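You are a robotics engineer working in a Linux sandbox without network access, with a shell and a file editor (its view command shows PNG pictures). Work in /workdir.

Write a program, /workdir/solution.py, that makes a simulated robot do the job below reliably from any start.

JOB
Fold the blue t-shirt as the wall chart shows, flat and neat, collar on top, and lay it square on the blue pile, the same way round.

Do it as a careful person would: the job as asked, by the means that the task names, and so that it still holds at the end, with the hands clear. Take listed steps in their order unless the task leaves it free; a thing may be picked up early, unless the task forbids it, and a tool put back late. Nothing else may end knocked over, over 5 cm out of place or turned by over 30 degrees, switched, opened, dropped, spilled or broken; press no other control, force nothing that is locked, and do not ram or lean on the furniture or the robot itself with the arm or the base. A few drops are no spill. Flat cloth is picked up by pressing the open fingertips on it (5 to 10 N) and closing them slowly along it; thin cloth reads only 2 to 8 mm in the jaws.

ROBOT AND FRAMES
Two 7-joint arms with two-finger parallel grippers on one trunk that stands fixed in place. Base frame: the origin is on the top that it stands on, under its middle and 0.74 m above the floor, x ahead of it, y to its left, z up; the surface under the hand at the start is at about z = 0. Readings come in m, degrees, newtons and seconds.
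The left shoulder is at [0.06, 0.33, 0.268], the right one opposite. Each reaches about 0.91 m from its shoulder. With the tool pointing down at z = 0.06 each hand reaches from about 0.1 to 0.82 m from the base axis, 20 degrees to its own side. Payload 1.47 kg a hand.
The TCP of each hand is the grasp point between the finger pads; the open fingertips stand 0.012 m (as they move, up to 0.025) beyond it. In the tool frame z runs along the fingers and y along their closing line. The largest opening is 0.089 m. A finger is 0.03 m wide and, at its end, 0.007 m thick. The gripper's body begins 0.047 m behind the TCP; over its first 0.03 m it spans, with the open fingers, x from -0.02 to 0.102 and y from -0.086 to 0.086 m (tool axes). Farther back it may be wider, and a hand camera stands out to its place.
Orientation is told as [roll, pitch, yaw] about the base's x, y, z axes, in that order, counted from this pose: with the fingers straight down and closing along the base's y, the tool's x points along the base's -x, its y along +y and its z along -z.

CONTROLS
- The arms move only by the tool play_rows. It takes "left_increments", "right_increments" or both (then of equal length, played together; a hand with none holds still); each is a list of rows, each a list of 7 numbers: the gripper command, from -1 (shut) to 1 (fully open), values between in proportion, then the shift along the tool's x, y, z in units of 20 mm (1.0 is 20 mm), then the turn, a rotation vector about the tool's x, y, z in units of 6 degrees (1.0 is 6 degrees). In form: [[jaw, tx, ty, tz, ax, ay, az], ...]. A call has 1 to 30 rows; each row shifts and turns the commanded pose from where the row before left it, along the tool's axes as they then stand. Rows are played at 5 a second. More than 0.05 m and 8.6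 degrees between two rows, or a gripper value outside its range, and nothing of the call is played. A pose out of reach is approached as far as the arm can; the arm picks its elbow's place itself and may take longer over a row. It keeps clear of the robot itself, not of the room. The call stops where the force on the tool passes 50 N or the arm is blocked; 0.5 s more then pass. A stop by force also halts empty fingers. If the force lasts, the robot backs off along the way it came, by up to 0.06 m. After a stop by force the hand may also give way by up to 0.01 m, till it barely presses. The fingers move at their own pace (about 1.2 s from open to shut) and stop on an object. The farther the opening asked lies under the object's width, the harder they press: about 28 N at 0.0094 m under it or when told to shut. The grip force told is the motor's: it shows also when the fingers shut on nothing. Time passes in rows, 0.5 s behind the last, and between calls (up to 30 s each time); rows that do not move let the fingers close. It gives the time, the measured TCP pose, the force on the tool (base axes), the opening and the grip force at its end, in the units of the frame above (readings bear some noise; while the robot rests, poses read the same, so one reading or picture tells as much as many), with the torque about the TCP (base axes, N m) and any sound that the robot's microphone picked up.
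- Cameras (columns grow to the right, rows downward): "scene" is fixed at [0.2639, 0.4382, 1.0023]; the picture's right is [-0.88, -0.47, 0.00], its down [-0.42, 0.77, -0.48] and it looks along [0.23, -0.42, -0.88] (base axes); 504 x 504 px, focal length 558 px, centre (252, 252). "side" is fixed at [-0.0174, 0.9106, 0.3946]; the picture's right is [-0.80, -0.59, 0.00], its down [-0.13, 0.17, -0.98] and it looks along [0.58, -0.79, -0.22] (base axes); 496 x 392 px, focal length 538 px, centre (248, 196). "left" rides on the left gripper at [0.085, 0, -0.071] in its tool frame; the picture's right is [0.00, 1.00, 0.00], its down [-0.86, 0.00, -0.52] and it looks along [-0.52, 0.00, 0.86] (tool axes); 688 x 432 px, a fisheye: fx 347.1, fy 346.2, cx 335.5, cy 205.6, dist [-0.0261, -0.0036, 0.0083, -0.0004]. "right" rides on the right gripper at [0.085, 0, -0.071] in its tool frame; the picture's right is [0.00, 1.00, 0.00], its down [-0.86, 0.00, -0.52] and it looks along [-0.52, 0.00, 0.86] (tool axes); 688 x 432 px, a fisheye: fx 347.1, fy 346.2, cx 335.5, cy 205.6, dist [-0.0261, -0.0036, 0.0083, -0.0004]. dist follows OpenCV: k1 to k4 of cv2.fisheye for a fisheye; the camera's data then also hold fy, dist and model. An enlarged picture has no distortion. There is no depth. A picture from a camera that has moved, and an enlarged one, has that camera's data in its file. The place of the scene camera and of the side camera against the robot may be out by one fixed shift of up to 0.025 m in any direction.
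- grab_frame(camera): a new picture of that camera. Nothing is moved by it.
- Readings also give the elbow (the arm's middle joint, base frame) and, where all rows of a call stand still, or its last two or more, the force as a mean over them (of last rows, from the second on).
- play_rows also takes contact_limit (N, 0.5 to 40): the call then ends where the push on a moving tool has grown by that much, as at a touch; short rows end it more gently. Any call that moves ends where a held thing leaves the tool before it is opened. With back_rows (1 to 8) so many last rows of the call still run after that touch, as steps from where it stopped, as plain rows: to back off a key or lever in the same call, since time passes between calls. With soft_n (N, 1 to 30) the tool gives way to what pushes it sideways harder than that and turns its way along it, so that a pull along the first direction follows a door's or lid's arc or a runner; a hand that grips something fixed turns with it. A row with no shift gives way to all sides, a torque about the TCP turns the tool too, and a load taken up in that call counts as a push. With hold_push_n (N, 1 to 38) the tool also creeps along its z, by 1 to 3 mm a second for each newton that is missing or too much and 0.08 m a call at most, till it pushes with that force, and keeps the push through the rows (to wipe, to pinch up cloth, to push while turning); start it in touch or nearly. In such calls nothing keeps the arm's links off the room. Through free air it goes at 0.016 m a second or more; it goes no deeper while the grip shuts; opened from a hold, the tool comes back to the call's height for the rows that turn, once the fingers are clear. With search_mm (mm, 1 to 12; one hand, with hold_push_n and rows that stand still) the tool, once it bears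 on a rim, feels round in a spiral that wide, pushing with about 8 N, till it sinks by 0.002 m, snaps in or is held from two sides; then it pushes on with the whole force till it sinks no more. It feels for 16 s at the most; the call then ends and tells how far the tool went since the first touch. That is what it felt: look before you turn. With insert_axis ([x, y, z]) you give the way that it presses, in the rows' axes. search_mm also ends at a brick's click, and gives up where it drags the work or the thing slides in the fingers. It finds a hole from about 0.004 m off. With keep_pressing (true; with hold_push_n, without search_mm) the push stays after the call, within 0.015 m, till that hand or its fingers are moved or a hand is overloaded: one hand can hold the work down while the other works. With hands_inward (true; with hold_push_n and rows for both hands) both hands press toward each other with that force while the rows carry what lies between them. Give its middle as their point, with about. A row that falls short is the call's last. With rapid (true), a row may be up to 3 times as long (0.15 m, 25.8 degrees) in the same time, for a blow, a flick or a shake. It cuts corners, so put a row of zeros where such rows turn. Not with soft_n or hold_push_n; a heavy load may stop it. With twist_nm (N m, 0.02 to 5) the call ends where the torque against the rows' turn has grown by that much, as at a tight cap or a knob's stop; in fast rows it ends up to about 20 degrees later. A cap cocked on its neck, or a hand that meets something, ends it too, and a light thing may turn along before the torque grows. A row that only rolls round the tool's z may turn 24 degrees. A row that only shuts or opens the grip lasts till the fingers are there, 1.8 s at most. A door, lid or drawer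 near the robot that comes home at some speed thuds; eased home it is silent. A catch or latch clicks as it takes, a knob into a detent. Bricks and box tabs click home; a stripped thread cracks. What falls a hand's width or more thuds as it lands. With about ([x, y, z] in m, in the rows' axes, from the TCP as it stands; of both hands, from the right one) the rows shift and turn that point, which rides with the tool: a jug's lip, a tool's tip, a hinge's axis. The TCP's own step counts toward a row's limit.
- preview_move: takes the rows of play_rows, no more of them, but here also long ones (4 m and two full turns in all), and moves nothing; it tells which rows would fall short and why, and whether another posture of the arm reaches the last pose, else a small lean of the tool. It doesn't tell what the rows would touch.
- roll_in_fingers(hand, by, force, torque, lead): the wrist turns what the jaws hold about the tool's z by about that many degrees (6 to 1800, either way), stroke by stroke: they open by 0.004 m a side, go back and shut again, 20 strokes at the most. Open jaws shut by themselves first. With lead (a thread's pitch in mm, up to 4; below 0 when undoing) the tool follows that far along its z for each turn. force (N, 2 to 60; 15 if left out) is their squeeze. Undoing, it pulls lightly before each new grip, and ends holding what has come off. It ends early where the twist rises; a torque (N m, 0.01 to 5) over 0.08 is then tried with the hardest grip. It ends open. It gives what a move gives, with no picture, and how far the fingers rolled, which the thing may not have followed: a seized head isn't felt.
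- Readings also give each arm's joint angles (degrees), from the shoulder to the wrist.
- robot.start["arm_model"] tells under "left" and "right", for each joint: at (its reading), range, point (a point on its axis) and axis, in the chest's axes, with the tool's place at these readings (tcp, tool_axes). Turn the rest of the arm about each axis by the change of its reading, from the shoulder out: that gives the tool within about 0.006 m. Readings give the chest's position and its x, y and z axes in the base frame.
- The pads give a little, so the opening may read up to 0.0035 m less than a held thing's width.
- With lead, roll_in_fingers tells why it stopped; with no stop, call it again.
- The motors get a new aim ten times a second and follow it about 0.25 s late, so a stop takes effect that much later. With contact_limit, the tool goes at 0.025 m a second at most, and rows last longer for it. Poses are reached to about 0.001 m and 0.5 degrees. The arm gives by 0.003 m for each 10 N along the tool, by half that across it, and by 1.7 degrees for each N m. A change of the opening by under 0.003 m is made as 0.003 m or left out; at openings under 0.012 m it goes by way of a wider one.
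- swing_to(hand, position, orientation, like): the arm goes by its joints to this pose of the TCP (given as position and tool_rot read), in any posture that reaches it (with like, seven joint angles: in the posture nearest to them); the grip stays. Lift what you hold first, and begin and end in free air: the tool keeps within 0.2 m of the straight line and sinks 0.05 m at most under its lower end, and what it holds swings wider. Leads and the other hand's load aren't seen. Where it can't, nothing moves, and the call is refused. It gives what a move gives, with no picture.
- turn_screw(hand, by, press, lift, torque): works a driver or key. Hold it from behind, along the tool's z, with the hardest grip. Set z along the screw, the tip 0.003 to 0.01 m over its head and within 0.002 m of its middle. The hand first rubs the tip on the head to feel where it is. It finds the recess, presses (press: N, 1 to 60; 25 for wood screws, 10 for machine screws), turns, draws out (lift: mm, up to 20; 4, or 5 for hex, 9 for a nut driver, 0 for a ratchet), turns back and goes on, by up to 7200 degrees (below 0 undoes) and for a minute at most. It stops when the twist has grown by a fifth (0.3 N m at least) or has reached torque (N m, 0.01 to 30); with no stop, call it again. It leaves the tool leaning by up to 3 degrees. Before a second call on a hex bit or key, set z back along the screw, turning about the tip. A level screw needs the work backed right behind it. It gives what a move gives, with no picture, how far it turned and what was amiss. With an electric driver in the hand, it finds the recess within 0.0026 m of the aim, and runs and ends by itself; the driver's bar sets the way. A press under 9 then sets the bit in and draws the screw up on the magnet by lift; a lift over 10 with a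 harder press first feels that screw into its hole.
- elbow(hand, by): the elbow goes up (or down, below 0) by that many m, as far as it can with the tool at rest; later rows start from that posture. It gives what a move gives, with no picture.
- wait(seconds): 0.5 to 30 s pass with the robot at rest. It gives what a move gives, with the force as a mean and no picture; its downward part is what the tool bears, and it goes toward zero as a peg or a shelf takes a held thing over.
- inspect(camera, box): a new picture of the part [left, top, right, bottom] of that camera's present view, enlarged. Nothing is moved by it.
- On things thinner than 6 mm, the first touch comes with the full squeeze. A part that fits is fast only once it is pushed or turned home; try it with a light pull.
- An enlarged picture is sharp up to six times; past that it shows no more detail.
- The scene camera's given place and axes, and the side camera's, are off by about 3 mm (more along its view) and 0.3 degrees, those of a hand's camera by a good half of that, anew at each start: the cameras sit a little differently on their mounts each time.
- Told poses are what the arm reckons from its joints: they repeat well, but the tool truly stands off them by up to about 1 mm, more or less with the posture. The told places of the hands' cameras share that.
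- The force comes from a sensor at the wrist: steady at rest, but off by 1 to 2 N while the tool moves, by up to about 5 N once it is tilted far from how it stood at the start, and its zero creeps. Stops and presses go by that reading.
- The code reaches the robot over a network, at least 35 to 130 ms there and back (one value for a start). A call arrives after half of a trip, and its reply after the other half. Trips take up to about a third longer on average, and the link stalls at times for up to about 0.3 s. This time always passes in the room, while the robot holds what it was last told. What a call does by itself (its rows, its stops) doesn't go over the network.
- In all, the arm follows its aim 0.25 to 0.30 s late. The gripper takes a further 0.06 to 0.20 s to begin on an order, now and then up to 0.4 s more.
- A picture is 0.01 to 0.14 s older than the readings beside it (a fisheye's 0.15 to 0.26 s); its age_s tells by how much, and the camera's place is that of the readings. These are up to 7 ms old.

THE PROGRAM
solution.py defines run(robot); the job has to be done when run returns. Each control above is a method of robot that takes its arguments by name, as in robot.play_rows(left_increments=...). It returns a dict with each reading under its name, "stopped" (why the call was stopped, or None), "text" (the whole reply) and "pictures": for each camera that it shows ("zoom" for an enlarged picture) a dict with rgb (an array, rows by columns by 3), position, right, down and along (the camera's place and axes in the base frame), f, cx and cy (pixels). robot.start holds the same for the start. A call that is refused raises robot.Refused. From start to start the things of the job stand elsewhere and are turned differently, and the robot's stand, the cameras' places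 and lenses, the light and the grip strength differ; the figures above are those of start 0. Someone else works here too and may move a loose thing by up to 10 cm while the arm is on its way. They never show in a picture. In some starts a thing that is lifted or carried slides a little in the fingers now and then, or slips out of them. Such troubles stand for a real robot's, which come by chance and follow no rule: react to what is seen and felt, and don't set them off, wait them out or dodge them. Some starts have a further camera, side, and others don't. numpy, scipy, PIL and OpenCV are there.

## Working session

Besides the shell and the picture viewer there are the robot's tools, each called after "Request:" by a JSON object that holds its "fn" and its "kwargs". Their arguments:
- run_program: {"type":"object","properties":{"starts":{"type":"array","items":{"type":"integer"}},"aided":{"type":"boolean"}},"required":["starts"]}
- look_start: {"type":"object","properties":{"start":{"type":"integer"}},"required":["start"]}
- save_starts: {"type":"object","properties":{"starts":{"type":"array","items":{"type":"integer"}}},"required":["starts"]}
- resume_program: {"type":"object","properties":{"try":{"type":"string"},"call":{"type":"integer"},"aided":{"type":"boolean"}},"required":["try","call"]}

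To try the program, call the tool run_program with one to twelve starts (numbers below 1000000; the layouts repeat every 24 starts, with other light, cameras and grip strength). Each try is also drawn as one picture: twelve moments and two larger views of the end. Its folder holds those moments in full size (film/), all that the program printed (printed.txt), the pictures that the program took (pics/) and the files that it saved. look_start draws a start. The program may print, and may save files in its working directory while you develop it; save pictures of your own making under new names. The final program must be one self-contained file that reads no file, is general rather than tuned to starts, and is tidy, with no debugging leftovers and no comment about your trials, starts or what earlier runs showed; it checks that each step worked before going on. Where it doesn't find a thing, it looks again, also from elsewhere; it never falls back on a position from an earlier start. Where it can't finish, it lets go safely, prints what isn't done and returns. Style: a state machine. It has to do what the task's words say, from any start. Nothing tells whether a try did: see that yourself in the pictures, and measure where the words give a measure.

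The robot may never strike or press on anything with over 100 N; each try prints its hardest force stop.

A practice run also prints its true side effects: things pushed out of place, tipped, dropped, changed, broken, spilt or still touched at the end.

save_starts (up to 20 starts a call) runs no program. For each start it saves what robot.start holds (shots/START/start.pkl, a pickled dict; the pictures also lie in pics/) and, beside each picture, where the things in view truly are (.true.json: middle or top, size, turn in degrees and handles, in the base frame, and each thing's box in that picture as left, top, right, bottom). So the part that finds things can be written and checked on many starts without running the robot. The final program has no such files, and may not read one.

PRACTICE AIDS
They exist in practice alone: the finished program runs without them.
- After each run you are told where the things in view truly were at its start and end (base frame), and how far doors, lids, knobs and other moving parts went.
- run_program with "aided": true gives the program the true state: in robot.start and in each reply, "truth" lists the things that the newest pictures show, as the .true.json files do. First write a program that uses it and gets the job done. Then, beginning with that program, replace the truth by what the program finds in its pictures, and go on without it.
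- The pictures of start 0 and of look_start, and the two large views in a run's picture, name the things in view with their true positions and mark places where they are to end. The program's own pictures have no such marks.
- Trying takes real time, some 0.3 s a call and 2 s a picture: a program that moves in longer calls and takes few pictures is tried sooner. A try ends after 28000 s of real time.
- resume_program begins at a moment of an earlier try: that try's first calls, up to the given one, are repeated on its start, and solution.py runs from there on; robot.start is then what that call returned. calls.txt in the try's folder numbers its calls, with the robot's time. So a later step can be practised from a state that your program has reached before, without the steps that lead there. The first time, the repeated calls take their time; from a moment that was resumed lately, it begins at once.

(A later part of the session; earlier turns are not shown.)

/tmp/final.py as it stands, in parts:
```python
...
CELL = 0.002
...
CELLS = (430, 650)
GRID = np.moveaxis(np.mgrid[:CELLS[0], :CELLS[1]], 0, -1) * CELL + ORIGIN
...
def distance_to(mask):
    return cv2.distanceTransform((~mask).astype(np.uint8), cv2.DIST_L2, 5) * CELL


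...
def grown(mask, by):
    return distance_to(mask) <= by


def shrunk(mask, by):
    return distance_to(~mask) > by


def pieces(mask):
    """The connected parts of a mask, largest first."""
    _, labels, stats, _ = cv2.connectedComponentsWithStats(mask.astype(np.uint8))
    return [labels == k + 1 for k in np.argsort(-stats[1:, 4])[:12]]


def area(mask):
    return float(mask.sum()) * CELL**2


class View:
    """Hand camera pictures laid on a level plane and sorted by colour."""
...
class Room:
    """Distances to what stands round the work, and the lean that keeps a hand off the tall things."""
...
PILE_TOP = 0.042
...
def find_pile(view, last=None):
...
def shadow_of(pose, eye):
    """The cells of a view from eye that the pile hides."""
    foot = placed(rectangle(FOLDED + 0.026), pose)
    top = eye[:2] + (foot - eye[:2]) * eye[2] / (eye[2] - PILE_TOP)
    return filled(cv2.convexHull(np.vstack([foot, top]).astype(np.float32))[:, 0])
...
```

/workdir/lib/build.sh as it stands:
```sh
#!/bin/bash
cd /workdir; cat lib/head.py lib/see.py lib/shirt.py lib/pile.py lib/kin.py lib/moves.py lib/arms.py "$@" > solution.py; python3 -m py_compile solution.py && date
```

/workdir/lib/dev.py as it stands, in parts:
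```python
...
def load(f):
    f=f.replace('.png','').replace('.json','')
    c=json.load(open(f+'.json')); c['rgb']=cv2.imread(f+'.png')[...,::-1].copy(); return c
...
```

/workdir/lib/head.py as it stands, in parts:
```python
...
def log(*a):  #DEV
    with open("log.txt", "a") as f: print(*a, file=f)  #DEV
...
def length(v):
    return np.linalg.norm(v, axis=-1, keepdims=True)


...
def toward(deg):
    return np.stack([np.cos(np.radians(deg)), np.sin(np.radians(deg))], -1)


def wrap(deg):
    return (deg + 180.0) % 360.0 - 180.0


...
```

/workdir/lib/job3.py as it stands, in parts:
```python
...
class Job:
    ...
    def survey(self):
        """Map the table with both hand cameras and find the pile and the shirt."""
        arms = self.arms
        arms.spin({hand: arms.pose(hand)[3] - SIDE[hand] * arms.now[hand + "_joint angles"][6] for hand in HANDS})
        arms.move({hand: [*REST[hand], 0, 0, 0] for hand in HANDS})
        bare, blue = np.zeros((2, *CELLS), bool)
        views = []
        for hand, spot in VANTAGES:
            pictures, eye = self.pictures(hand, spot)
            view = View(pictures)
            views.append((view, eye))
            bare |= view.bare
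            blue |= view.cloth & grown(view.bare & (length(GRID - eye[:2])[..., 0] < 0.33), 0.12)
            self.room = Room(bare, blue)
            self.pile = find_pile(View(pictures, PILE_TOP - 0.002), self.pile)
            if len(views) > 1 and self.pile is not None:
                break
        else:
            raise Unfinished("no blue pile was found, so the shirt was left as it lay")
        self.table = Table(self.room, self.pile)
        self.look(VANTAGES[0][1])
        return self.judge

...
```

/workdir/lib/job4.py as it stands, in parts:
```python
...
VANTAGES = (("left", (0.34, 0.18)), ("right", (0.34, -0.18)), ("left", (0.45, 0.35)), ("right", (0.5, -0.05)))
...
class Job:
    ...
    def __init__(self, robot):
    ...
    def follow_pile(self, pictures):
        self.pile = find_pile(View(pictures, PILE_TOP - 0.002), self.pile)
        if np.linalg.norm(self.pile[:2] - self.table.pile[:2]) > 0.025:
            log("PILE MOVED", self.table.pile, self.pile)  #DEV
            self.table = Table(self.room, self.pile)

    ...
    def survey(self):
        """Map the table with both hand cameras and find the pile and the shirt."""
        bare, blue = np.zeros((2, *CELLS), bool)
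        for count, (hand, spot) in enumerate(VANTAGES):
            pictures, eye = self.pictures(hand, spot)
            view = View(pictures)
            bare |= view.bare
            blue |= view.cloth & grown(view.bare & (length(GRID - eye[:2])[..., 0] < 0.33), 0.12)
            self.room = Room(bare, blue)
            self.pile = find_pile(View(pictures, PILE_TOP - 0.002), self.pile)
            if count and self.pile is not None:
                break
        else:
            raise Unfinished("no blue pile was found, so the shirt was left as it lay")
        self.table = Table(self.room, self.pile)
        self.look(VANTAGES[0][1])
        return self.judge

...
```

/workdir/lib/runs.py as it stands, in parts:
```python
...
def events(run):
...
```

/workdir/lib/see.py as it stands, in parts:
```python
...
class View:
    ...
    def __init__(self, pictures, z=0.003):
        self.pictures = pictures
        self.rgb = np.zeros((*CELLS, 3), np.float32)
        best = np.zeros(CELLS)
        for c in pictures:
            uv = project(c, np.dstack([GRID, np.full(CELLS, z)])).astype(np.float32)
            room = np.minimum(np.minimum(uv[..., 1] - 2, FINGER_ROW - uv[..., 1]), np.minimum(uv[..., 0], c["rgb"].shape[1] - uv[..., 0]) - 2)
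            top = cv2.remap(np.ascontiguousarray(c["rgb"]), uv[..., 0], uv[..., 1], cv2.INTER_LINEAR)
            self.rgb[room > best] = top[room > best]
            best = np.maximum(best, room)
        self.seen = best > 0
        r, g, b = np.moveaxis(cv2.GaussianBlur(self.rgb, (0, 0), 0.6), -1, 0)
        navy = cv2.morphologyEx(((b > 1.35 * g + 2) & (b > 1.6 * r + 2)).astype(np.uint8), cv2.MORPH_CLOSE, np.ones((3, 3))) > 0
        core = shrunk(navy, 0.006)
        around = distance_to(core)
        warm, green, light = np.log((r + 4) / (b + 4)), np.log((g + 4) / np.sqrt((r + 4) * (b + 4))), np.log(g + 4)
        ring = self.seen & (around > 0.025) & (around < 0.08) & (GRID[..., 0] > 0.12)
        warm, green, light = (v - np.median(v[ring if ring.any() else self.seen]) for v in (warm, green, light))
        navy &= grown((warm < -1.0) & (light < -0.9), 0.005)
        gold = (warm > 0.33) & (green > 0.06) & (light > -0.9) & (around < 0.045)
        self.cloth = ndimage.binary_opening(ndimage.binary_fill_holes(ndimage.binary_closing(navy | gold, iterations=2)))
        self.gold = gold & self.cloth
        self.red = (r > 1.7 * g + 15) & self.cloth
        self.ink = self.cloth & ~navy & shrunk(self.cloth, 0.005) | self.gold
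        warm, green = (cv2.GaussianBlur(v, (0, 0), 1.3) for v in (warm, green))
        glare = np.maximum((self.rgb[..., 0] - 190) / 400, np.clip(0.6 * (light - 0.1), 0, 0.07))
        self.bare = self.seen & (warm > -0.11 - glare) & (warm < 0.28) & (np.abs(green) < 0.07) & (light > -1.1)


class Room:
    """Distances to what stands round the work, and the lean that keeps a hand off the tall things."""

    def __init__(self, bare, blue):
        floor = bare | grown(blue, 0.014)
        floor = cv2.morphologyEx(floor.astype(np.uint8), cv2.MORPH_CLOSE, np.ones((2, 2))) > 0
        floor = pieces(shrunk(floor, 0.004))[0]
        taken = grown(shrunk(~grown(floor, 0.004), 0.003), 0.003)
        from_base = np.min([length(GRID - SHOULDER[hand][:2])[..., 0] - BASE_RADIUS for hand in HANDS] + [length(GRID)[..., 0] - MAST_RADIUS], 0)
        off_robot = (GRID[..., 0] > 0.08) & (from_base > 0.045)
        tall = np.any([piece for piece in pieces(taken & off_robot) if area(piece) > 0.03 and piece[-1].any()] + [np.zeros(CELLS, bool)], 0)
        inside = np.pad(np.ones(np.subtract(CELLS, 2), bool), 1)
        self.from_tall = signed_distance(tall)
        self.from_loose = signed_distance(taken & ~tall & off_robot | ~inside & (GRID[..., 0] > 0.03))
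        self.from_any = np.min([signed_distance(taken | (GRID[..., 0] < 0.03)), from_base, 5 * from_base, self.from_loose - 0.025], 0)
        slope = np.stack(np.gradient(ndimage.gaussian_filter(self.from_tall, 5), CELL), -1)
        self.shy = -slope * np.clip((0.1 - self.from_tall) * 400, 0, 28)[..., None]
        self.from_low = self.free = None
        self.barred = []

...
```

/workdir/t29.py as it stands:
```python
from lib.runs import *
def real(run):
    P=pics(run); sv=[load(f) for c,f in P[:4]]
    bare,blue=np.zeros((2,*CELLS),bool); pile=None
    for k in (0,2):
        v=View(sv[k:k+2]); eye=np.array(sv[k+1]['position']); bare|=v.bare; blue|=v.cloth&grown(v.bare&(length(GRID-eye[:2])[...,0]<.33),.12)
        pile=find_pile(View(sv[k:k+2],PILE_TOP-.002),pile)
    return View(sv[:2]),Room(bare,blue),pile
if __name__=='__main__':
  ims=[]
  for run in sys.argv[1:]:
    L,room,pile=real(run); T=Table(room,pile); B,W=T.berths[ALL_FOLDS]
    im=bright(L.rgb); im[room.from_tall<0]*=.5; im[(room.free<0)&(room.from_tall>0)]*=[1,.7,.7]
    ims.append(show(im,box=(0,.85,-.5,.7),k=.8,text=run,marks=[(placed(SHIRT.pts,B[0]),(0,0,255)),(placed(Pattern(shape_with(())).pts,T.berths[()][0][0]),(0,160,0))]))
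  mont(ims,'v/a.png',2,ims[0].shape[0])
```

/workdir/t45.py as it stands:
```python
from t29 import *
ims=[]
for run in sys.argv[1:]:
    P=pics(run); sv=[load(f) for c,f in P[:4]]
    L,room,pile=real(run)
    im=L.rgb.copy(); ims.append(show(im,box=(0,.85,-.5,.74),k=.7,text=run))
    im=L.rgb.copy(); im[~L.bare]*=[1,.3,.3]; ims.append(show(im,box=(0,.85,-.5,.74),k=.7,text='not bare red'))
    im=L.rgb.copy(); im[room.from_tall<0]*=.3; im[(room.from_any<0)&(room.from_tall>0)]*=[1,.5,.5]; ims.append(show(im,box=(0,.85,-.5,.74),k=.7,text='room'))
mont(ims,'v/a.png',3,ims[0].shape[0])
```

```bash
cd /workdir; export OMP_NUM_THREADS=1; cat lib/dev.py | head -20; cat > t49.py <<'EOF'
from lib.runs import *
import pickle
S=pickle.load(open('/tmp/surveys.pkl','rb')); S.pop('022_start1010')
def gained(c,g): return dict(c,rgb=np.clip(c['rgb']*g,0,255).astype(np.uint8))
def level(sv):
    v=View(sv); return np.median(v.rgb[v.bare&(GRID[...,0]<.5)&(np.abs(GRID[...,1])<.25)],0)[0]
def room_of(pairs):
    bare,blue=np.zeros((2,*CELLS),bool)
    for sv in pairs:
        v=View(sv); eye=np.array(sv[1]['position']); bare|=v.bare; blue|=v.cloth&grown(v.bare&(length(GRID-eye[:2])[...,0]<.33),.12)
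    return Room(bare,blue)
work=(GRID[...,0]>.1)&(GRID[...,0]<.78)&(GRID[...,1]>-.3)&(GRID[...,1]<.5)
def compare(r0,r):
    return area(work&(r0.from_tall<-.012)&(r.from_tall>0)),area(work&(r0.from_any>.012)&(r.from_any<0))
if __name__=='__main__':
  names=list(S)[int(sys.argv[1])::int(sys.argv[2])]
  for run in names:
    sv=S[run]; L,R=sv[:2],sv[2:]; r0=room_of([L,R]); l,r=level(L),level(R); out=[]
    for tl,tr in ((215,r),(235,r),(255,r),(280,r),(320,r),(370,r),(l,255),(l,320),(280,280),(0,r),(l,0)):
        try: out.append('%3.0f/%-3.0f'%tuple(1e3*np.array(compare(r0,room_of([[gained(c,t/s) for c in X] for X,t,s in ((L,tl,l),(R,tr,r)) if t])))))
        except Exception as e: out.append('  ERR  ')
    print(run[9:].ljust(5),str(int(run[9:])%24).ljust(3),'%3.0f'%(1e3*area(work&(r0.from_tall<0))),*out,flush=True)
EOF
(python3 t49.py 0 4 > /tmp/a.txt &); python3 t49.py 2 4 > /tmp/b.txt; sleep 3; echo "wall missed / floor lost, 1e-3 m2:  L215 L235 L255 L280 L320 L370 R255 R320 both280 Ronly Lonly"; cat /tmp/a.txt /tmp/b.txt
```

```text
import json,pickle,sys,glob,os
for _f in ('head','see','shirt','pile','kin','moves','arms'): exec(open(f'/workdir/lib/{_f}.py').read())
from lib.mont import mont
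def load(f):
    f=f.replace('.png','').replace('.json','')
    c=json.load(open(f+'.json')); c['rgb']=cv2.imread(f+'.png')[...,::-1].copy(); return c
def start(s): return pickle.load(open(f'/workdir/shots/{s}/start.pkl','rb'))
def truth(s): return json.load(open(f'/workdir/shots/{s}/pics/000_scene.true.json'))['things']
def show(im,box=(0.0,0.85,-0.5,0.7),k=1.0,marks=(),text=None):
    """grid image -> display (up=+x,left=+y), bgr"""
    i0,j0=cell(np.array([box[0],box[2]])); i1,j1=cell(np.array([box[1],box[3]]))
    o=cv2.resize(np.ascontiguousarray(np.clip(im,0,255).astype(np.uint8)[i0:i1,j0:j1][::-1,::-1,::-1]),None,fx=k,fy=k,interpolation=cv2.INTER_CUBIC if k>=1 else cv2.INTER_AREA)
    for pts,col in marks:
        for p in np.atleast_2d(pts):
            cv2.circle(o,(int(((j1-1)-(p[1]-ORIGIN[1])/CELL+.5)*k),int(((i1-1)-(p[0]-ORIGIN[0])/CELL+.5)*k)),(0 if k<1.2 else 1) if np.ndim(pts)>1 else 3,col,-1)
    for n,t in enumerate((text or '').split('\n')): cv2.putText(o,t,(3,14+15*n),0,0.45,(0,0,255),1)
    return o
SURVEYS=[0,1,2,4,6,8,11,16,19,20,21,22]
REAL={n%24:f'020_start{n}' for n in (72,73,74,75,78,80,81,83,85,88,91,94)}; REAL.update({4:'018_start52',5:'018_start53',7:'018_start55',12:'018_start60',14:'018_start62'}); REAL.update({n%24:f'021_start{n}' for n in (97,112,104,107,116,117,100,106,111,113)})
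def survey(s):
wall missed / floor lost, 1e-3 m2:  L215 L235 L255 L280 L320 L370 R255 R320 both280 Ronly Lonly
48    0    62   0/0     0/0    53/5    53/0    53/0    53/0     0/0    53/0    53/0     0/14    0/0  
52    4   105   0/0     0/0     0/0    95/1    95/0    95/0    93/0    95/0    95/0     0/11    0/0  
56    8    27   0/0     0/0     3/2     2/3    15/0    15/1     1/0     5/0     2/32    0/48    0/0  
29    5    63   0/0     0/0     0/0     0/0     0/0    54/0     0/0     0/0     0/0     0/25    0/16 
75    3    23   0/0     0/0    12/0    14/0    14/0    14/0     0/0    14/0    14/0     0/18    0/15 
83    11  182   0/0     0/0   115/2   170/0   171/6   171/0   167/0   168/0   173/1     0/10    0/14 
94    22  101   0/0     0/0     0/0     0/0     0/0    91/16    0/0     0/0     0/8     0/0     0/22 
107   11  182   0/0     0/0     0/0     2/0   169/4   169/0     0/0   167/0     2/5     0/10    0/14 
116   20   24   0/0     0/0    15/1    15/0    15/0    15/0    15/0    15/0    15/0     0/27    0/0  
97    1   127   0/0   114/8   118/0   118/0   118/4   118/0     1/0     1/0   118/0     0/7     0/0  
1003  19   26   0/0     0/0    14/1    16/0    16/0    16/0     0/0    16/0    16/0     0/9     0/0  
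1007  23  100   0/0     0/0    90/9    90/0    90/0    90/0    90/8    90/0    90/0     0/6     0/16 
50    2   126   0/0     0/0     0/0     5/0   116/1   117/1     0/0     0/0     6/0     0/0     0/16 
54    6    24   0/0     0/0    15/0    15/0    15/0    15/2    15/0    15/0    15/0     0/33    0/0  
60    12   66   0/0     0/0     0/0     0/0     0/0    57/0     0/0    57/4     0/20    0/0     0/23 
73    1   122   0/0     4/0   113/0   106/4   113/6   113/2     0/0     0/1   106/3     0/9     0/2  
80    8    27   0/0     0/0     3/1    15/0    15/0    15/0     2/0    15/0    15/0     0/48    0/0  
88    16  123   0/0   109/5   110/0   110/0   110/0   110/0     0/1   115/0   115/1     0/1     0/2  
104   8    31   0/0     0/0     5/2    19/0    19/0    19/0    18/0    19/0    19/36    0/48    0/0  
112   16  127   0/0   117/5   117/0   117/0   117/0   117/0     1/0   118/1   118/0     0/0     0/0  
121   1   124   0/0    52/0   115/0   115/0   115/3   115/0     0/0   115/0   115/0     0/6     0/0  
1001  17   65   0/0     0/0     0/0     0/0    55/2    55/0    55/0    55/0    55/0     0/0     0/20 
1005  21   62   0/0     0/0     0/0     0/0    53/0    53/0     0/0    53/0     3/24    0/6     0/0  
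1009  1   124   0/0   115/7   115/0   115/0   115/3   116/0     0/1     0/0   116/1     0/6     0/0  
```

```bash
cd /workdir; export OMP_NUM_THREADS=1; cat > t50.py <<'EOF'
from t49 import *
def lines(view):
    slope = np.stack(np.gradient(cv2.GaussianBlur(np.log(view.rgb[..., 2] + 4), (0, 0), 1.0)), -1)
    steep = shrunk(view.seen, 0.01) & (length(slope)[..., 0] > 0.012)
    pts, slope = GRID[steep], slope[steep] / length(slope[steep])
    H=np.arange(-90, 91, 0.5)
    spans = np.array([np.histogram(pts[slope @ way > 0.96] @ way, np.arange(0.2, 0.9, 0.004))[0] for way in toward(H)]) * CELL**2 / 0.004
    return H,spans
if __name__=='__main__':
  for run in list(S)[int(sys.argv[1])::int(sys.argv[2])]:
    sv=S[run]; out=[]
    for X in (sv[:2],sv[2:]):
        l=level(X)
        for t in (l,255,320,400):
            H,sp=lines(View([gained(c,t/l) for c in X])); i,j=np.unravel_index(sp.argmax(),sp.shape)
            near=sp.copy(); near[np.abs(H-H[i])<12,max(j-6,0):]=0
            out.append('%5.1f %3.0f %.2f(%.2f)'%(H[i],202+4*j,sp[i,j],near.max()))
        out.append('|')
    print(run[9:].ljust(4),str(int(run[9:])%24).ljust(2),*out,flush=True)
EOF
(python3 t50.py 0 4 > /tmp/a.txt &); python3 t50.py 2 4 > /tmp/b.txt; sleep 3; cat /tmp/a.txt /tmp/b.txt
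```

```text
48   0    0.5 702 1.26(0.68)   0.5 702 1.26(0.68)   0.5 702 1.26(0.44)   0.5 702 1.24(0.30) |  -0.5 698 1.16(0.60)  -0.5 698 1.16(0.61)   0.0 698 1.15(0.42)   0.0 698 1.15(0.28) |
52   4    0.0 646 1.25(0.58)   0.0 646 1.25(0.58)   0.0 646 1.25(0.43)   0.0 646 1.25(0.27) |   0.0 646 1.15(0.71)   0.0 646 1.15(0.71)   0.0 646 1.15(0.42)   0.0 646 1.15(0.24) |
56   8    1.0 754 1.19(0.90)   1.0 754 1.16(0.91)   0.5 746 1.14(0.53)   0.5 746 1.14(0.33) |   1.0 758 1.11(0.89)   1.0 758 1.11(0.90)   1.5 754 1.05(0.89)   0.0 746 0.96(0.47) |
29   5    0.5 698 1.23(0.62)   0.5 698 1.23(0.62)   0.5 698 1.23(0.59)   0.5 698 1.23(0.49) |   0.0 698 1.21(0.53)   0.0 698 1.21(0.53)   0.0 698 1.21(0.54)   0.0 698 1.21(0.51) |
75   3    0.0 750 1.24(0.64)   0.0 750 1.24(0.65)   0.0 746 1.23(0.45)   0.0 746 1.19(0.31) |   0.0 746 1.20(0.58)   0.0 746 1.20(0.58)   0.0 746 1.20(0.58)   0.0 746 1.20(0.30) |
83   11   0.0 546 1.30(0.56)   0.0 546 1.30(0.56)   0.0 546 1.30(0.56)   0.0 546 1.30(0.37) |   0.0 546 1.23(0.59)   0.0 546 1.23(0.60)   0.0 546 1.23(0.39)   0.0 546 1.22(0.28) |
94   22   0.0 650 1.27(0.55)   0.0 650 1.27(0.55)   0.0 650 1.27(0.53)   0.0 650 1.27(0.38) |   0.0 646 1.22(0.54)   0.0 646 1.22(0.54)   0.0 646 1.22(0.54)   0.0 646 1.22(0.42) |
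107  11   0.0 550 1.30(0.53)   0.0 550 1.30(0.53)   0.0 550 1.30(0.53)   0.0 550 1.30(0.41) |   0.0 550 1.23(0.56)   0.0 550 1.23(0.57)   0.0 550 1.23(0.55)   0.0 550 1.23(0.32) |
116  20   0.0 742 1.24(0.66)   0.0 742 1.24(0.67)   0.0 742 1.24(0.43)   0.0 742 1.20(0.29) |   0.5 754 1.15(0.65)   0.5 754 1.13(0.67)   0.0 746 1.10(0.50)   0.0 746 1.08(0.33) |
97   1   45.0 546 1.16(0.59)  45.0 546 1.16(0.60)  45.0 546 1.16(0.58)  45.0 546 1.16(0.36) |  45.0 546 1.14(0.51)  45.0 546 1.14(0.51)  45.0 546 1.14(0.51)  45.0 546 1.14(0.35) |
1003 19   0.0 746 1.30(0.65)   0.0 746 1.29(0.65)   0.0 746 1.30(0.50)   0.0 746 1.30(0.31) |   0.0 746 1.16(0.55)   0.0 746 1.17(0.55)   0.5 746 1.17(0.52)   0.5 746 1.17(0.29) |
1007 23   0.0 654 1.30(0.61)   0.0 654 1.30(0.61)   0.0 654 1.30(0.44)   0.0 650 1.26(0.31) |   0.0 650 1.21(0.53)   0.0 650 1.21(0.54)   0.0 650 1.21(0.39)   0.0 650 1.18(0.27) |
50   2   45.0 550 1.14(0.60)  45.0 550 1.15(0.61)  45.0 550 1.15(0.60)  45.0 550 1.14(0.61) |  45.0 550 1.13(0.65)  45.0 550 1.13(0.64)  45.0 550 1.13(0.65)  45.0 550 1.13(0.64) |
54   6    0.5 750 1.25(0.61)   0.5 750 1.25(0.59)   0.5 750 1.25(0.46)   0.0 746 1.18(0.27) |   1.0 754 1.16(0.63)   0.5 746 1.12(0.57)   0.0 742 1.09(0.32)   0.0 742 0.95(0.23) |
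60   12   0.0 690 1.25(0.63)   0.0 690 1.25(0.61)   0.0 690 1.25(0.59)   0.0 690 1.25(0.40) |   0.0 694 1.20(0.63)   0.0 694 1.20(0.63)   0.0 694 1.20(0.60)   0.0 694 1.20(0.28) |
73   1   45.0 546 1.16(0.60)  45.0 546 1.16(0.60)  45.0 546 1.16(0.60)  45.0 546 1.16(0.49) |  45.0 554 1.13(0.51)  45.0 554 1.13(0.50)  45.0 554 1.13(0.51)  45.0 554 1.13(0.46) |
80   8    0.5 754 1.18(0.67)   0.5 754 1.18(0.68)   0.0 746 1.15(0.52)   0.0 746 1.14(0.30) |   0.0 758 1.13(0.74)   1.0 754 1.08(0.73)   0.0 746 0.98(0.64)   0.0 746 0.98(0.37) |
88   16  45.0 550 1.13(0.54)  45.0 550 1.13(0.56)  45.0 550 1.14(0.52)  45.0 550 1.14(0.34) |  45.0 550 1.13(0.48)  45.0 550 1.13(0.48)  45.0 550 1.13(0.48)  45.0 550 1.12(0.28) |
104  8    0.5 754 1.18(0.84)   0.5 746 1.15(0.85)   0.5 746 1.15(0.47)   0.5 742 1.04(0.29) |   0.5 750 1.11(0.64)   0.5 750 1.11(0.64)   0.5 746 0.98(0.55)   0.0 742 0.97(0.37) |
112  16  45.0 546 1.15(0.52)  45.0 546 1.15(0.52)  45.0 546 1.15(0.52)  45.0 546 1.14(0.39) |  45.0 546 1.13(0.57)  45.0 546 1.13(0.58)  45.0 546 1.13(0.57)  45.0 546 1.13(0.54) |
121  1   45.0 550 1.14(0.61)  45.0 550 1.14(0.60)  45.0 550 1.14(0.58)  45.0 550 1.14(0.34) |  45.0 554 1.10(0.47)  45.0 554 1.10(0.47)  45.0 550 1.04(0.46)  45.5 550 1.03(0.23) |
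1001 17  -0.5 698 1.23(0.61)  -0.5 698 1.23(0.60)  -0.5 698 1.23(0.59)  -0.5 694 1.20(0.44) |   0.0 694 1.21(0.53)   0.0 694 1.21(0.51)   0.0 694 1.21(0.37)   0.0 694 0.87(0.25) |
1005 21   0.0 698 1.28(0.66)   0.0 698 1.27(0.65)   0.0 698 1.28(0.54)   0.0 694 1.24(0.33) |   0.0 698 1.20(0.62)   0.0 698 1.20(0.62)   0.0 698 1.20(0.62)   0.0 698 1.20(0.40) |
1009 1   45.0 550 1.15(0.62)  45.0 550 1.15(0.61)  45.0 550 1.15(0.59)  45.0 550 1.15(0.42) |  45.0 550 1.14(0.55)  45.0 550 1.14(0.56)  45.0 550 1.14(0.55)  45.0 550 1.14(0.48) |
```

```bash
cd /workdir; export OMP_NUM_THREADS=1; cat > t51.py <<'EOF'
from t49 import *
for s in sys.argv[1:]:
    run=f'022_start{s}'; E=events(run); l=level(E[0]['pair'] and [load(f) for f in E[0]['pair']])
    idx=[i for i,e in enumerate(E) if any(x.startswith('JUDGE') and 'unknown' not in x for x in e['lines'])]
    up=[i for i in idx if any(' up ' in x for x in E[i]['lines'])][:1]
    for i in up+idx[-1:]+[len(E)-2]:
        X=[load(f) for f in E[i]['pair']]; out=[]; m0=None
        for t in (l,255,280,320,370,420):
            G=[gained(c,t/l) for c in X]; v=View(G,.003); pile=find_pile(View(G,PILE_TOP-.002)); hid=shadow_of(E[i]['pile'],np.array(X[1]['position']))
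            c=v.cloth&~hid&(length(GRID-[.35,.12])[...,0]<.33)
            P=pieces(ndimage.binary_opening(c)); m=P[0] if P else c
            if m0 is None: m0=m
            ring=v.seen&(distance_to(m0)>.025)&(distance_to(m0)<.08)
            out.append('w%.2f +%2.0f-%2.0f ink%4d '%((v.rgb.min(-1)>240)[ring].mean(),1e4*area(m&~m0),1e4*area(m0&~m),(m&(v.gold|v.red)).sum())+('none ' if pile is None else '%2.0f,%2.0f'%(1e3*np.linalg.norm(pile[:2]-E[i]['pile'][:2]),wrap(pile[2]-E[i]['pile'][2]))))
        print(s,str(i).ljust(2),*out,sep=' | ',flush=True)
EOF
(python3 t51.py 1001 1002 1003 1004 > /tmp/a.txt 2>&1 &); python3 t51.py 1005 1006 1008 1009 > /tmp/b.txt 2>&1; sleep 3; cat /tmp/a.txt /tmp/b.txt
```

```text
1001 | 3  | w0.00 + 0- 0 ink 100  0,-0 | w0.00 + 0- 0 ink 103  0, 0 | w0.00 + 1- 0 ink 101  0,-0 | w0.31 + 1- 0 ink 107  1,-0 | w0.70 + 3- 0 ink 126  1, 0 | w0.80 + 5- 0 ink 147  1, 1
1001 | 5  | w0.00 + 0- 0 ink   0  0, 0 | w0.00 + 0- 0 ink   0  1, 0 | w0.03 + 0- 0 ink   0  1,-1 | w0.48 + 0- 0 ink   0  1,-1 | w0.72 +11- 0 ink 167  0,-1 | w0.80 + 1- 2 ink   0  3, 1
1001 | 8  | w0.00 + 0- 0 ink   0  1, 0 | w0.00 + 0- 0 ink   0  0, 0 | w0.09 + 0- 0 ink   0  1, 1 | w0.68 + 0- 0 ink   0  1, 0 | w0.86 + 0- 0 ink   0  1,-1 | w0.92 + 1- 0 ink   2  1, 1
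1002 | 6  | w0.00 + 0- 0 ink 655  1, 0 | w0.00 + 0- 0 ink 656  1, 0 | w0.00 + 1- 0 ink 693  1, 0 | w0.22 + 1- 0 ink 764  1, 0 | w0.62 +47- 0 ink1392  0,-1 | w0.76 +23- 0 ink1074  0,-0
1002 | 7  | w0.00 + 0- 0 ink   0  0, 0 | w0.00 + 1- 0 ink   0  0, 1 | w0.08 + 1- 0 ink   0  0, 0 | w0.43 + 1- 0 ink   0  1,-0 | w0.73 +34- 0 ink 515  1,-0 | w0.86 +21- 0 ink 270  1, 1
1002 | 10 | w0.00 + 0- 0 ink   0  0,-0 | w0.00 + 0- 0 ink   0  1, 0 | w0.03 + 0- 0 ink   0  1,-0 | w0.37 + 1- 0 ink   0  2,-1 | w0.78 +31- 0 ink 312  1,-0 | w0.90 +23- 1 ink 285  2, 1
1003 | 2  | w0.00 + 0- 0 ink 804  0, 0 | w0.03 + 0- 0 ink 831  0,-1 | w0.20 + 1- 0 ink 883  1,-0 | w0.55 + 1- 0 ink 954  1,-1 | w0.79 + 6- 0 ink 991  4,-1 | w0.93 + 5- 0 ink 893 none 
1003 | 5  | w0.00 + 0- 0 ink   0  0,-0 | w0.07 + 1- 0 ink   0  1, 1 | w0.22 + 1- 0 ink   0  1, 0 | w0.53 + 1- 0 ink   0  0, 0 | w0.78 + 4- 0 ink  17  2,-0 | w0.92 + 4- 0 ink  13 none 
1003 | 9  | w0.00 + 0- 0 ink   0  0,-0 | w0.02 + 1- 0 ink   0  1,-0 | w0.20 + 0- 0 ink   0  1,-0 | w0.41 + 1- 0 ink   0  1,-1 | w0.56 + 3- 0 ink  10  1,-1 | w0.65 + 3- 0 ink   6  1, 0
1004 | 5  | w0.00 + 0- 0 ink   0  1, 0 | w0.06 + 1- 0 ink   0  1,-0 | w0.25 + 1- 0 ink   0  1,-1 | w0.66 + 4- 1 ink  40  1,-1 | w0.84 +16- 1 ink 177  0, 0 | w0.94 + 4- 3 ink  17 none 
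1004 | 9  | w0.00 + 0- 0 ink   0  0, 0 | w0.05 + 1- 0 ink   0  1,-1 | w0.32 + 1- 0 ink   0  1,-1 | w0.70 + 3- 0 ink  10  2,-1 | w0.87 +35- 1 ink 424  2,-1 | w0.95 + 9-19 ink  70  4,-2
1005 | 6  | w0.00 + 0- 0 ink 689  0,-0 | w0.02 + 0- 0 ink 753  0,-0 | w0.14 + 0- 0 ink 804  1,-0 | w0.58 + 1- 0 ink 890  2,-1 | w0.77 +18- 0 ink 929  2, 0 | w0.83 + 5- 6 ink 496 none 
1005 | 7  | w0.00 + 0- 0 ink   0  0,-0 | w0.03 + 0- 0 ink   0  0, 0 | w0.11 + 0- 0 ink   0  0,-1 | w0.47 + 1- 0 ink   0  1,-1 | w0.72 +33- 0 ink 296  0,-1 | w0.86 + 8- 1 ink  71  2, 0
1005 | 11 | w0.00 + 0- 0 ink   0  0,-0 | w0.00 + 0- 0 ink   0  1, 0 | w0.11 + 0- 0 ink   0  0,-0 | w0.47 + 0- 0 ink   0  0,-0 | w0.71 +40- 1 ink 586  0,-0 | w0.81 +39- 1 ink 513  3, 1
1006 | 4  | w0.00 + 0- 0 ink   0  0, 0 | w0.27 + 0- 0 ink   0  0,-0 | w0.55 + 0- 0 ink   0  1,-1 | w0.67 + 1- 0 ink   0  2,-1 | w0.79 + 1- 0 ink   0  2, 1 | w0.83 + 1- 0 ink   0 none 
1006 | 8  | w0.00 + 0- 0 ink   0  0, 0 | w0.20 + 0- 0 ink   0  0,-1 | w0.61 + 1- 0 ink   0  1,-1 | w0.80 + 1- 0 ink   0  1,-1 | w0.89 + 1- 0 ink   0  1,-1 | w0.93 + 1- 0 ink   0  4,-1
1008 | 6  | w0.00 + 0- 0 ink 699  0,-0 | w0.02 + 0- 0 ink 710  0,-0 | w0.11 + 0- 0 ink 761  1,-0 | w0.45 + 1- 0 ink 836  0,-0 | w0.67 + 2- 0 ink 783  2, 1 | w0.78 + 2- 0 ink 516 none 
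1008 | 7  | w0.00 + 0- 0 ink   0  0,-0 | w0.01 + 0- 0 ink   0  1, 0 | w0.08 + 0- 0 ink   0  0,-0 | w0.48 + 1- 0 ink   0  0,-1 | w0.73 +11- 0 ink 130  0,-1 | w0.84 +19- 0 ink 173  3,-0
1008 | 11 | w0.00 + 0- 0 ink   0  0,-0 | w0.01 + 0- 0 ink   0  1,-1 | w0.20 + 0- 0 ink   0  1,-1 | w0.64 + 0- 0 ink   0  1,-1 | w0.83 + 9- 0 ink  58  1,-1 | w0.90 + 9- 3 ink  67  1,-0
1009 | 4  | w0.00 + 0- 0 ink 705  0, 0 | w0.02 + 0- 0 ink 737  0,-0 | w0.05 + 0- 0 ink 772  1, 0 | w0.32 +16- 0 ink1030  1,-0 | w0.42 +113- 0 ink2814  2, 1 | w0.53 +48- 0 ink1473  4, 1
1009 | 11 | w0.00 + 0- 0 ink   0  0,-0 | w0.18 + 1- 0 ink   0  1,-0 | w0.29 + 1- 0 ink   0  1,-0 | w0.39 +28- 0 ink 466  1,-1 | w0.54 +31- 2 ink 483  1, 1 | w0.63 +22- 9 ink 383  4, 2
1009 | 15 | w0.00 + 0- 0 ink   0  0, 0 | w0.00 + 0- 0 ink   0  0, 0 | w0.08 + 0- 1 ink   0  0,-0 | w0.56 +25- 5 ink 351  1,-0 | w0.79 +22- 5 ink 261  1, 1 | w0.84 +18-13 ink 183  4, 2
```

```bash
cd /workdir; export OMP_NUM_THREADS=1; python3 - <<'EOF'
p='lib/see.py'; s=open(p).read()
s=s.replace('''        navy &= grown((warm < -1.0) & (light < -0.9), 0.005)
        gold = (warm > 0.33) & (green > 0.06) & (light > -0.9) & (around < 0.045)
''','''        self.white = self.rgb.min(-1) > 240
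        self.dazzle = self.white[ring].sum() / max(ring.sum(), 1)
        navy &= grown((warm < 0.25 * self.dazzle - 1.0) & (light < 0.25 * self.dazzle - 0.9), 0.005)
        gold = (warm > 0.33) & (green > 0.06 + min(0.2 * self.dazzle, 0.08)) & (light > -0.9) & (around < 0.045)
''')
s=s.replace('''(np.abs(green) < 0.07) & (light > -1.1)

''','''(np.abs(green) < 0.07) & (light > -1.1)

    def before_wall(self):
        """The cells on the near side of the wall's foot, a long straight step from dark to light that shows even where colours wash out."""
        slope = np.stack(np.gradient(cv2.GaussianBlur(np.log(self.rgb[..., 2] + 4), (0, 0), 1.0)), -1)
        steep = shrunk(self.seen, 0.01) & (length(slope)[..., 0] > 0.012)
        pts, slope = GRID[steep], slope[steep] / length(slope[steep])
        ways, marks = toward(np.arange(-90, 91, 0.5)), np.arange(0.3, 0.9, 2 * CELL)
        spans = np.array([np.histogram(pts[slope @ way > 0.96] @ way, marks)[0] for way in ways]) * CELL / 2
        way, mark = np.unravel_index(spans.argmax(), spans.shape)
        return GRID @ ways[way] < (marks[mark] if spans.max() > 0.7 else np.inf)

''',1)
s=s.replace('''    def __init__(self, bare, blue):
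        floor = bare | grown(blue, 0.014)
''','''    def __init__(self, views):
        dazzled = min(view.dazzle for view in views) > 0.15
        floor = np.zeros(CELLS, bool)
        for view in views:
            near = length(GRID - view.pictures[-1]["position"][:2])[..., 0] < 0.33
            bare = view.bare & (dazzled | ~view.white) & view.before_wall()
            floor |= bare | grown(view.cloth & grown(bare & near, 0.12), 0.014)
''')
open(p,'w').write(s)
p='lib/job4.py'; s=open(p).read()
old=s[s.index('        bare, blue = np.zeros((2, *CELLS), bool)'):s.index('            self.pile = find_pile(View(pictures, PILE_TOP - 0.002), self.pile)\n            if count')]
s=s.replace(old,'''        views = []
        for count, (hand, spot) in enumerate(VANTAGES):
            pictures, _ = self.pictures(hand, spot)
            views.append(View(pictures))
            self.room = Room(views)
''')
open(p,'w').write(s)
s=open('t49.py').read()
a=s.index('def room_of'); b=s.index('work=')
s=s[:a]+'''OLD={}
for _f in ('head','see'): exec(open(f'/workdir/old/022/{_f}.py').read(),OLD)
def room_old(pairs):
    bare,blue=np.zeros((2,*CELLS),bool)
    for sv in pairs:
        v=OLD['View'](sv); eye=np.array(sv[1]['position']); bare|=v.bare; blue|=v.cloth&grown(v.bare&(length(GRID-eye[:2])[...,0]<.33),.12)
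    return OLD['Room'](bare,blue)
def room_of(pairs): return Room([View(sv) for sv in pairs])
'''+s[b:]
s=s.replace("r0=room_of([L,R])","r0=room_old([L,R])").replace("((215,r),(235,r),(255,r),(280,r),(320,r),(370,r),(l,255),(l,320),(280,280),(0,r),(l,0))","((l,r),(235,r),(255,r),(280,r),(320,r),(370,r),(l,255),(l,320),(255,255),(280,280),(350,350))")
open('t49.py','w').write(s)
s=open('t29.py').read()
a=s.index('    bare,blue='); b=s.index("if __name__")
s=s[:a]+'''    pile=None
    for k in (0,2): pile=find_pile(View(sv[k:k+2],PILE_TOP-.002),pile)
    return View(sv[:2]),Room([View(sv[:2]),View(sv[2:])]),pile
'''+s[b:]
open('t29.py','w').write(s)
EOF
(python3 t49.py 0 4 > /tmp/a.txt &); python3 t49.py 2 4 > /tmp/b.txt; sleep 5; echo "wall missed / floor lost, 1e-3 m2:  nominal L235 L255 L280 L320 L370 R255 R320 both255 both280 both350"; cat /tmp/a.txt /tmp/b.txt
```

```text
wall missed / floor lost, 1e-3 m2:  nominal L235 L255 L280 L320 L370 R255 R320 both255 both280 both350
48    0    62   0/0     0/0     0/0     0/4     0/5     0/5     0/0     0/0     0/2     0/75    0/62 
52    4   105   0/0     0/0     0/0     0/0     0/0     0/0     0/0     0/0     0/8     0/0     0/49 
56    8    27   0/0     0/0     1/2     1/7     1/10    1/9     1/0     0/0     1/6     1/39    0/127
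29    5    63   0/0     0/0     0/0     0/0     0/0     0/2     0/0     0/0     0/0     0/0     0/136
75    3    23   0/0     0/0     0/0     0/0     0/4     0/5     0/0     0/0     0/14    0/105   0/70 
83    11  182   0/0     0/0     0/0     0/0     0/5     0/5     0/0     0/0     0/3     0/0     0/27 
94    22  101   0/0     0/0     0/0     0/0     0/0     0/0     0/0     0/0     0/3     0/13    0/49 
107   11  182   0/0     0/0     0/0     0/0     0/4     0/5     0/0     0/0     0/2     0/5     0/99 
116   20   24   0/0     0/0     0/5     0/6     0/7     0/7     0/0     0/0     0/34    0/133   0/14 
97    1   127   0/0     0/0     0/0     0/0     0/4     0/3     1/0     0/0     1/4     0/55    1/75 
1003  19   26   0/0     0/0     0/0     0/0     0/4     0/6     0/0     0/0     0/42    0/122   0/65 
1007  23  100   0/0     0/0     0/0     0/0     0/0     0/0     0/0     0/0     0/35    0/0     0/8  
50    2   126   0/0     0/0     0/0     1/0     0/1     0/0     0/0     0/0     0/0     1/0     1/109
54    6    24   0/0     0/0     0/5     0/7     0/13    0/13    0/0     0/0     0/103   0/0     0/26 
60    12   66   0/0     0/0     0/0     0/0     0/0     0/0     0/0     0/4     0/4     0/28    0/65 
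73    1   122   0/0     0/0     0/0     0/1     0/5     0/5     0/0     0/1     0/0     0/1     0/94 
80    8    27   0/0     0/0     1/0     1/0     1/7     1/7     0/0     0/0     1/2     1/46    0/107
88    16  123   0/0     0/0     0/0     0/0     0/0     0/0     0/0     0/0     0/6     0/51    0/88 
104   8    31   0/0     0/0     1/4     1/5     1/6     1/7     1/0     0/0     1/0     1/36    0/59 
112   16  127   0/0     0/0     0/0     0/0     0/0     0/0     1/0     0/0     1/1     0/19    0/107
121   1   124   0/0     0/0     0/0     0/0     0/3     0/3     0/0     0/0     0/44    1/0     1/30 
1001  17   65   0/0     0/0     0/0     0/0     0/0     0/0     0/0     0/5     0/0     0/6     0/11 
1005  21   62   0/0     0/0     0/0     0/0     0/0     0/4     0/0     0/0     0/4     0/58    0/69 
1009  1   124   0/0     0/0     0/0     0/0     0/3     0/3     0/1     0/0     1/1     0/19    1/89 
```

```bash
cd /workdir; export OMP_NUM_THREADS=1; (python3 t51.py 1001 1002 1003 1004 > /tmp/c.txt 2>&1 &); python3 t51.py 1005 1006 1008 1009 > /tmp/d.txt 2>&1; sleep 3; cat /tmp/c.txt /tmp/d.txt | cut -d'|' -f1,2,5-
```

```text
1001 | 3  | w0.00 + 1- 0 ink 101  0,-0 | w0.31 + 1- 0 ink 101  1,-0 | w0.70 + 1- 0 ink 102  1,-0 | w0.80 + 1- 0 ink 103  1, 1
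1001 | 5  | w0.03 + 0- 0 ink   0  1,-1 | w0.48 + 0- 0 ink   0  1,-0 | w0.72 + 1- 0 ink   0  1,-0 | w0.80 + 1- 0 ink   0  3, 1
1001 | 8  | w0.09 + 0- 0 ink   0  1, 0 | w0.68 + 0- 0 ink   0  1, 0 | w0.86 + 0- 0 ink   0  1, 0 | w0.92 + 1- 0 ink   0  1, 1
1002 | 6  | w0.00 + 1- 0 ink 693  1, 0 | w0.22 + 1- 0 ink 727  1, 0 | w0.62 + 1- 0 ink 768  1, 0 | w0.76 + 2- 0 ink 702  1,-0
1002 | 7  | w0.08 + 1- 0 ink   0  0, 0 | w0.43 + 1- 0 ink   0  1,-0 | w0.73 + 1- 0 ink   0  0, 1 | w0.86 + 2- 0 ink   0  1, 2
1002 | 10 | w0.03 + 0- 0 ink   0  1,-0 | w0.37 + 1- 0 ink   0  1,-0 | w0.78 + 1- 0 ink   0  2,-1 | w0.90 + 1- 0 ink   0  3, 1
1003 | 2  | w0.20 + 1- 0 ink 816  0,-0 | w0.55 + 1- 0 ink 852  1, 0 | w0.79 + 1- 0 ink 882 none  | w0.93 + 1- 0 ink 818 none 
1003 | 5  | w0.22 + 1- 0 ink   0  1, 0 | w0.53 + 1- 0 ink   0  1, 0 | w0.78 + 2- 0 ink   0  1,-0 | w0.92 + 2- 0 ink   0 none 
1003 | 9  | w0.20 + 0- 0 ink   0  1,-0 | w0.41 + 1- 0 ink   0  1,-0 | w0.56 + 1- 0 ink   0  1,-1 | w0.65 + 1- 0 ink   0  0, 0
1004 | 5  | w0.25 + 1- 0 ink   0  1,-1 | w0.66 + 1- 0 ink   0  1,-1 | w0.84 + 1- 0 ink   0  1, 1 | w0.94 + 3- 0 ink   3 none 
1004 | 9  | w0.32 + 1- 0 ink   0  1,-0 | w0.70 + 1- 0 ink   0  1,-1 | w0.87 + 1- 0 ink   0  1,-1 | w0.95 + 1- 0 ink   0  3,-2
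1005 | 6  | w0.14 + 0- 0 ink 753  0,-0 | w0.58 + 0- 0 ink 798  1,-0 | w0.77 + 1- 0 ink 717  2, 1 | w0.83 + 1- 0 ink 396 none 
1005 | 7  | w0.11 + 0- 0 ink   0  0,-1 | w0.47 + 1- 0 ink   0  1,-0 | w0.72 + 1- 0 ink   0  0,-1 | w0.86 + 1- 0 ink   0  1, 1
1005 | 11 | w0.11 + 0- 0 ink   0  0,-0 | w0.47 + 0- 0 ink   0  1, 0 | w0.71 + 0- 0 ink   0  0,-1 | w0.81 + 1- 0 ink   0  3, 1
1006 | 4  | w0.55 + 0- 0 ink   0  1, 0 | w0.67 + 1- 0 ink   0  1,-0 | w0.79 + 1- 0 ink   0  2, 1 | w0.83 + 1- 0 ink   0 none 
1006 | 8  | w0.61 + 1- 0 ink   0  0,-0 | w0.80 + 1- 0 ink   0  0,-1 | w0.89 + 1- 0 ink   0  1,-1 | w0.93 + 1- 0 ink   0  3,-0
1008 | 6  | w0.11 + 0- 0 ink 749  0,-0 | w0.45 + 1- 0 ink 765  0,-0 | w0.67 + 1- 0 ink 723  2, 0 | w0.78 + 1- 0 ink 477 none 
1008 | 7  | w0.08 + 0- 0 ink   0  0,-0 | w0.48 + 1- 0 ink   0  1,-0 | w0.73 + 1- 0 ink   0  0,-1 | w0.84 + 2- 0 ink   0  2, 0
1008 | 11 | w0.20 + 0- 0 ink   0  1,-1 | w0.64 + 0- 0 ink   0  1,-1 | w0.83 + 0- 0 ink   0  1,-1 | w0.90 + 1- 0 ink   0  1,-0
1009 | 4  | w0.05 + 0- 0 ink 663  1,-0 | w0.32 + 0- 0 ink 742  1, 0 | w0.42 + 1- 0 ink 773  1, 1 | w0.53 + 1- 0 ink 762  4, 2
1009 | 11 | w0.29 + 1- 0 ink   0  0, 1 | w0.39 + 1- 0 ink   0  1,-0 | w0.54 + 1- 0 ink   0  1, 1 | w0.63 + 2- 0 ink   0  4, 2
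1009 | 15 | w0.08 + 0- 0 ink   0  0, 0 | w0.56 + 1- 0 ink   0  1,-0 | w0.79 + 1- 0 ink   0  2, 1 | w0.84 + 1- 0 ink   0  4, 2
```

```bash
cd /workdir; export OMP_NUM_THREADS=1; python3 - <<'EOF'
p='lib/see.py'; s=open(p).read()
s=s.replace('''        dazzled = min(view.dazzle for view in views) > 0.15
''','''        coloured = np.any([view.seen & ~view.white for view in views], 0)
''').replace("view.bare & (dazzled | ~view.white) & view.before_wall()","view.bare & ~(view.white & coloured) & view.before_wall()")
s=s.replace("(warm < 0.28) & (np.abs(green) < 0.07)","(warm < 0.28 + 0.25 * self.dazzle) & (np.abs(green) < 0.07 + 0.05 * self.dazzle)")
open(p,'w').write(s)
EOF
(python3 t49.py 1 4 > /tmp/a.txt &); python3 t49.py 2 4 > /tmp/b.txt; sleep 5; echo "wall missed / floor lost, 1e-3 m2:  nominal L235 L255 L280 L320 L370 R255 R320 both255 both280 both350"; cat /tmp/a.txt /tmp/b.txt; python3 t45.py 022_start1010 022_start1002
```

```text
wall missed / floor lost, 1e-3 m2:  nominal L235 L255 L280 L320 L370 R255 R320 both255 both280 both350
49    1   128   0/0     0/0     0/0     0/0     1/4     1/5     0/0     0/0     0/0     0/0     1/0  
53    5    64   0/0     0/0     0/0     0/0     0/0     0/0     0/0     0/0     0/0     0/0     0/13 
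57    9    21   0/0     0/0     0/0     0/0     0/0     0/0     0/0     0/0     0/0     0/0     0/0  
72    0    63   0/0     0/0     0/0     0/0     0/5     0/7     0/0     0/0     0/0     0/5     0/34 
78    6    25   0/0     0/0     0/0     0/4     0/12    0/12    0/0     0/0     0/0     0/4     0/45 
85    13   24   0/0     0/0     0/0     0/0     0/0     0/0     0/0     0/0     0/0     0/0     0/0  
100   4   105   0/0     0/0     0/0     0/0     0/0     0/4     0/0     0/0     0/2     0/0     0/3  
111   15   26   0/0     0/0     0/0     0/0     0/0     0/10    0/0     0/0     0/0     0/1     0/65 
117   21   66   0/0     0/0     0/0     0/0     0/3     0/4     0/0     0/0     0/0     0/0     0/9  
1000  16  126   0/0     0/0     0/0     0/0     0/0     0/0     0/0     0/0     0/0     0/0     0/0  
1004  20   21   0/0     0/0     0/1     0/8     0/12    0/16    0/0     0/0     0/1     0/20    0/57 
1008  0    63   0/0     0/0     0/0     0/0     0/0     0/3     0/0     0/0     0/0     0/0     0/41 
50    2   126   0/0     0/0     0/0     1/0     0/0     1/2     0/0     0/0     0/0     1/0     1/10 
54    6    24   0/0     0/0     0/5     0/7     0/13    0/13    0/0     0/0     0/4     0/6     0/8  
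60    12   66   0/0     0/0     0/0     0/0     0/0     0/0     0/0     0/0     0/1     0/17    0/12 
73    1   122   0/0     0/0     0/0     0/1     0/1     0/4     0/0     0/1     0/0     0/1     0/20 
80    8    27   0/0     0/0     1/0     1/0     1/6     1/6     0/0     0/0     1/0     1/0     1/46 
88    16  123   0/0     0/0     0/0     0/0     0/0     0/0     0/0     0/0     0/0     0/0     0/15 
104   8    31   0/0     0/0     1/4     1/5     1/5     1/7     1/0     0/0     1/0     1/0     1/14 
112   16  127   0/0     0/0     0/0     0/0     0/0     0/0     1/0     0/0     1/1     0/0     1/11 
121   1   124   0/0     0/0     0/0     0/0     0/0     0/3     0/0     0/0     0/0     0/0     0/0  
1001  17   65   0/0     0/0     0/0     0/0     0/0     0/0     0/0     0/5     0/0     0/0     0/5  
1005  21   62   0/0     0/0     0/0     0/0     0/0     0/4     0/0     0/0     0/1     0/0     0/62 
1009  1   124   0/0     0/0     0/0     0/0     0/0     1/2     0/1     0/0     1/1     0/0     1/0  
```

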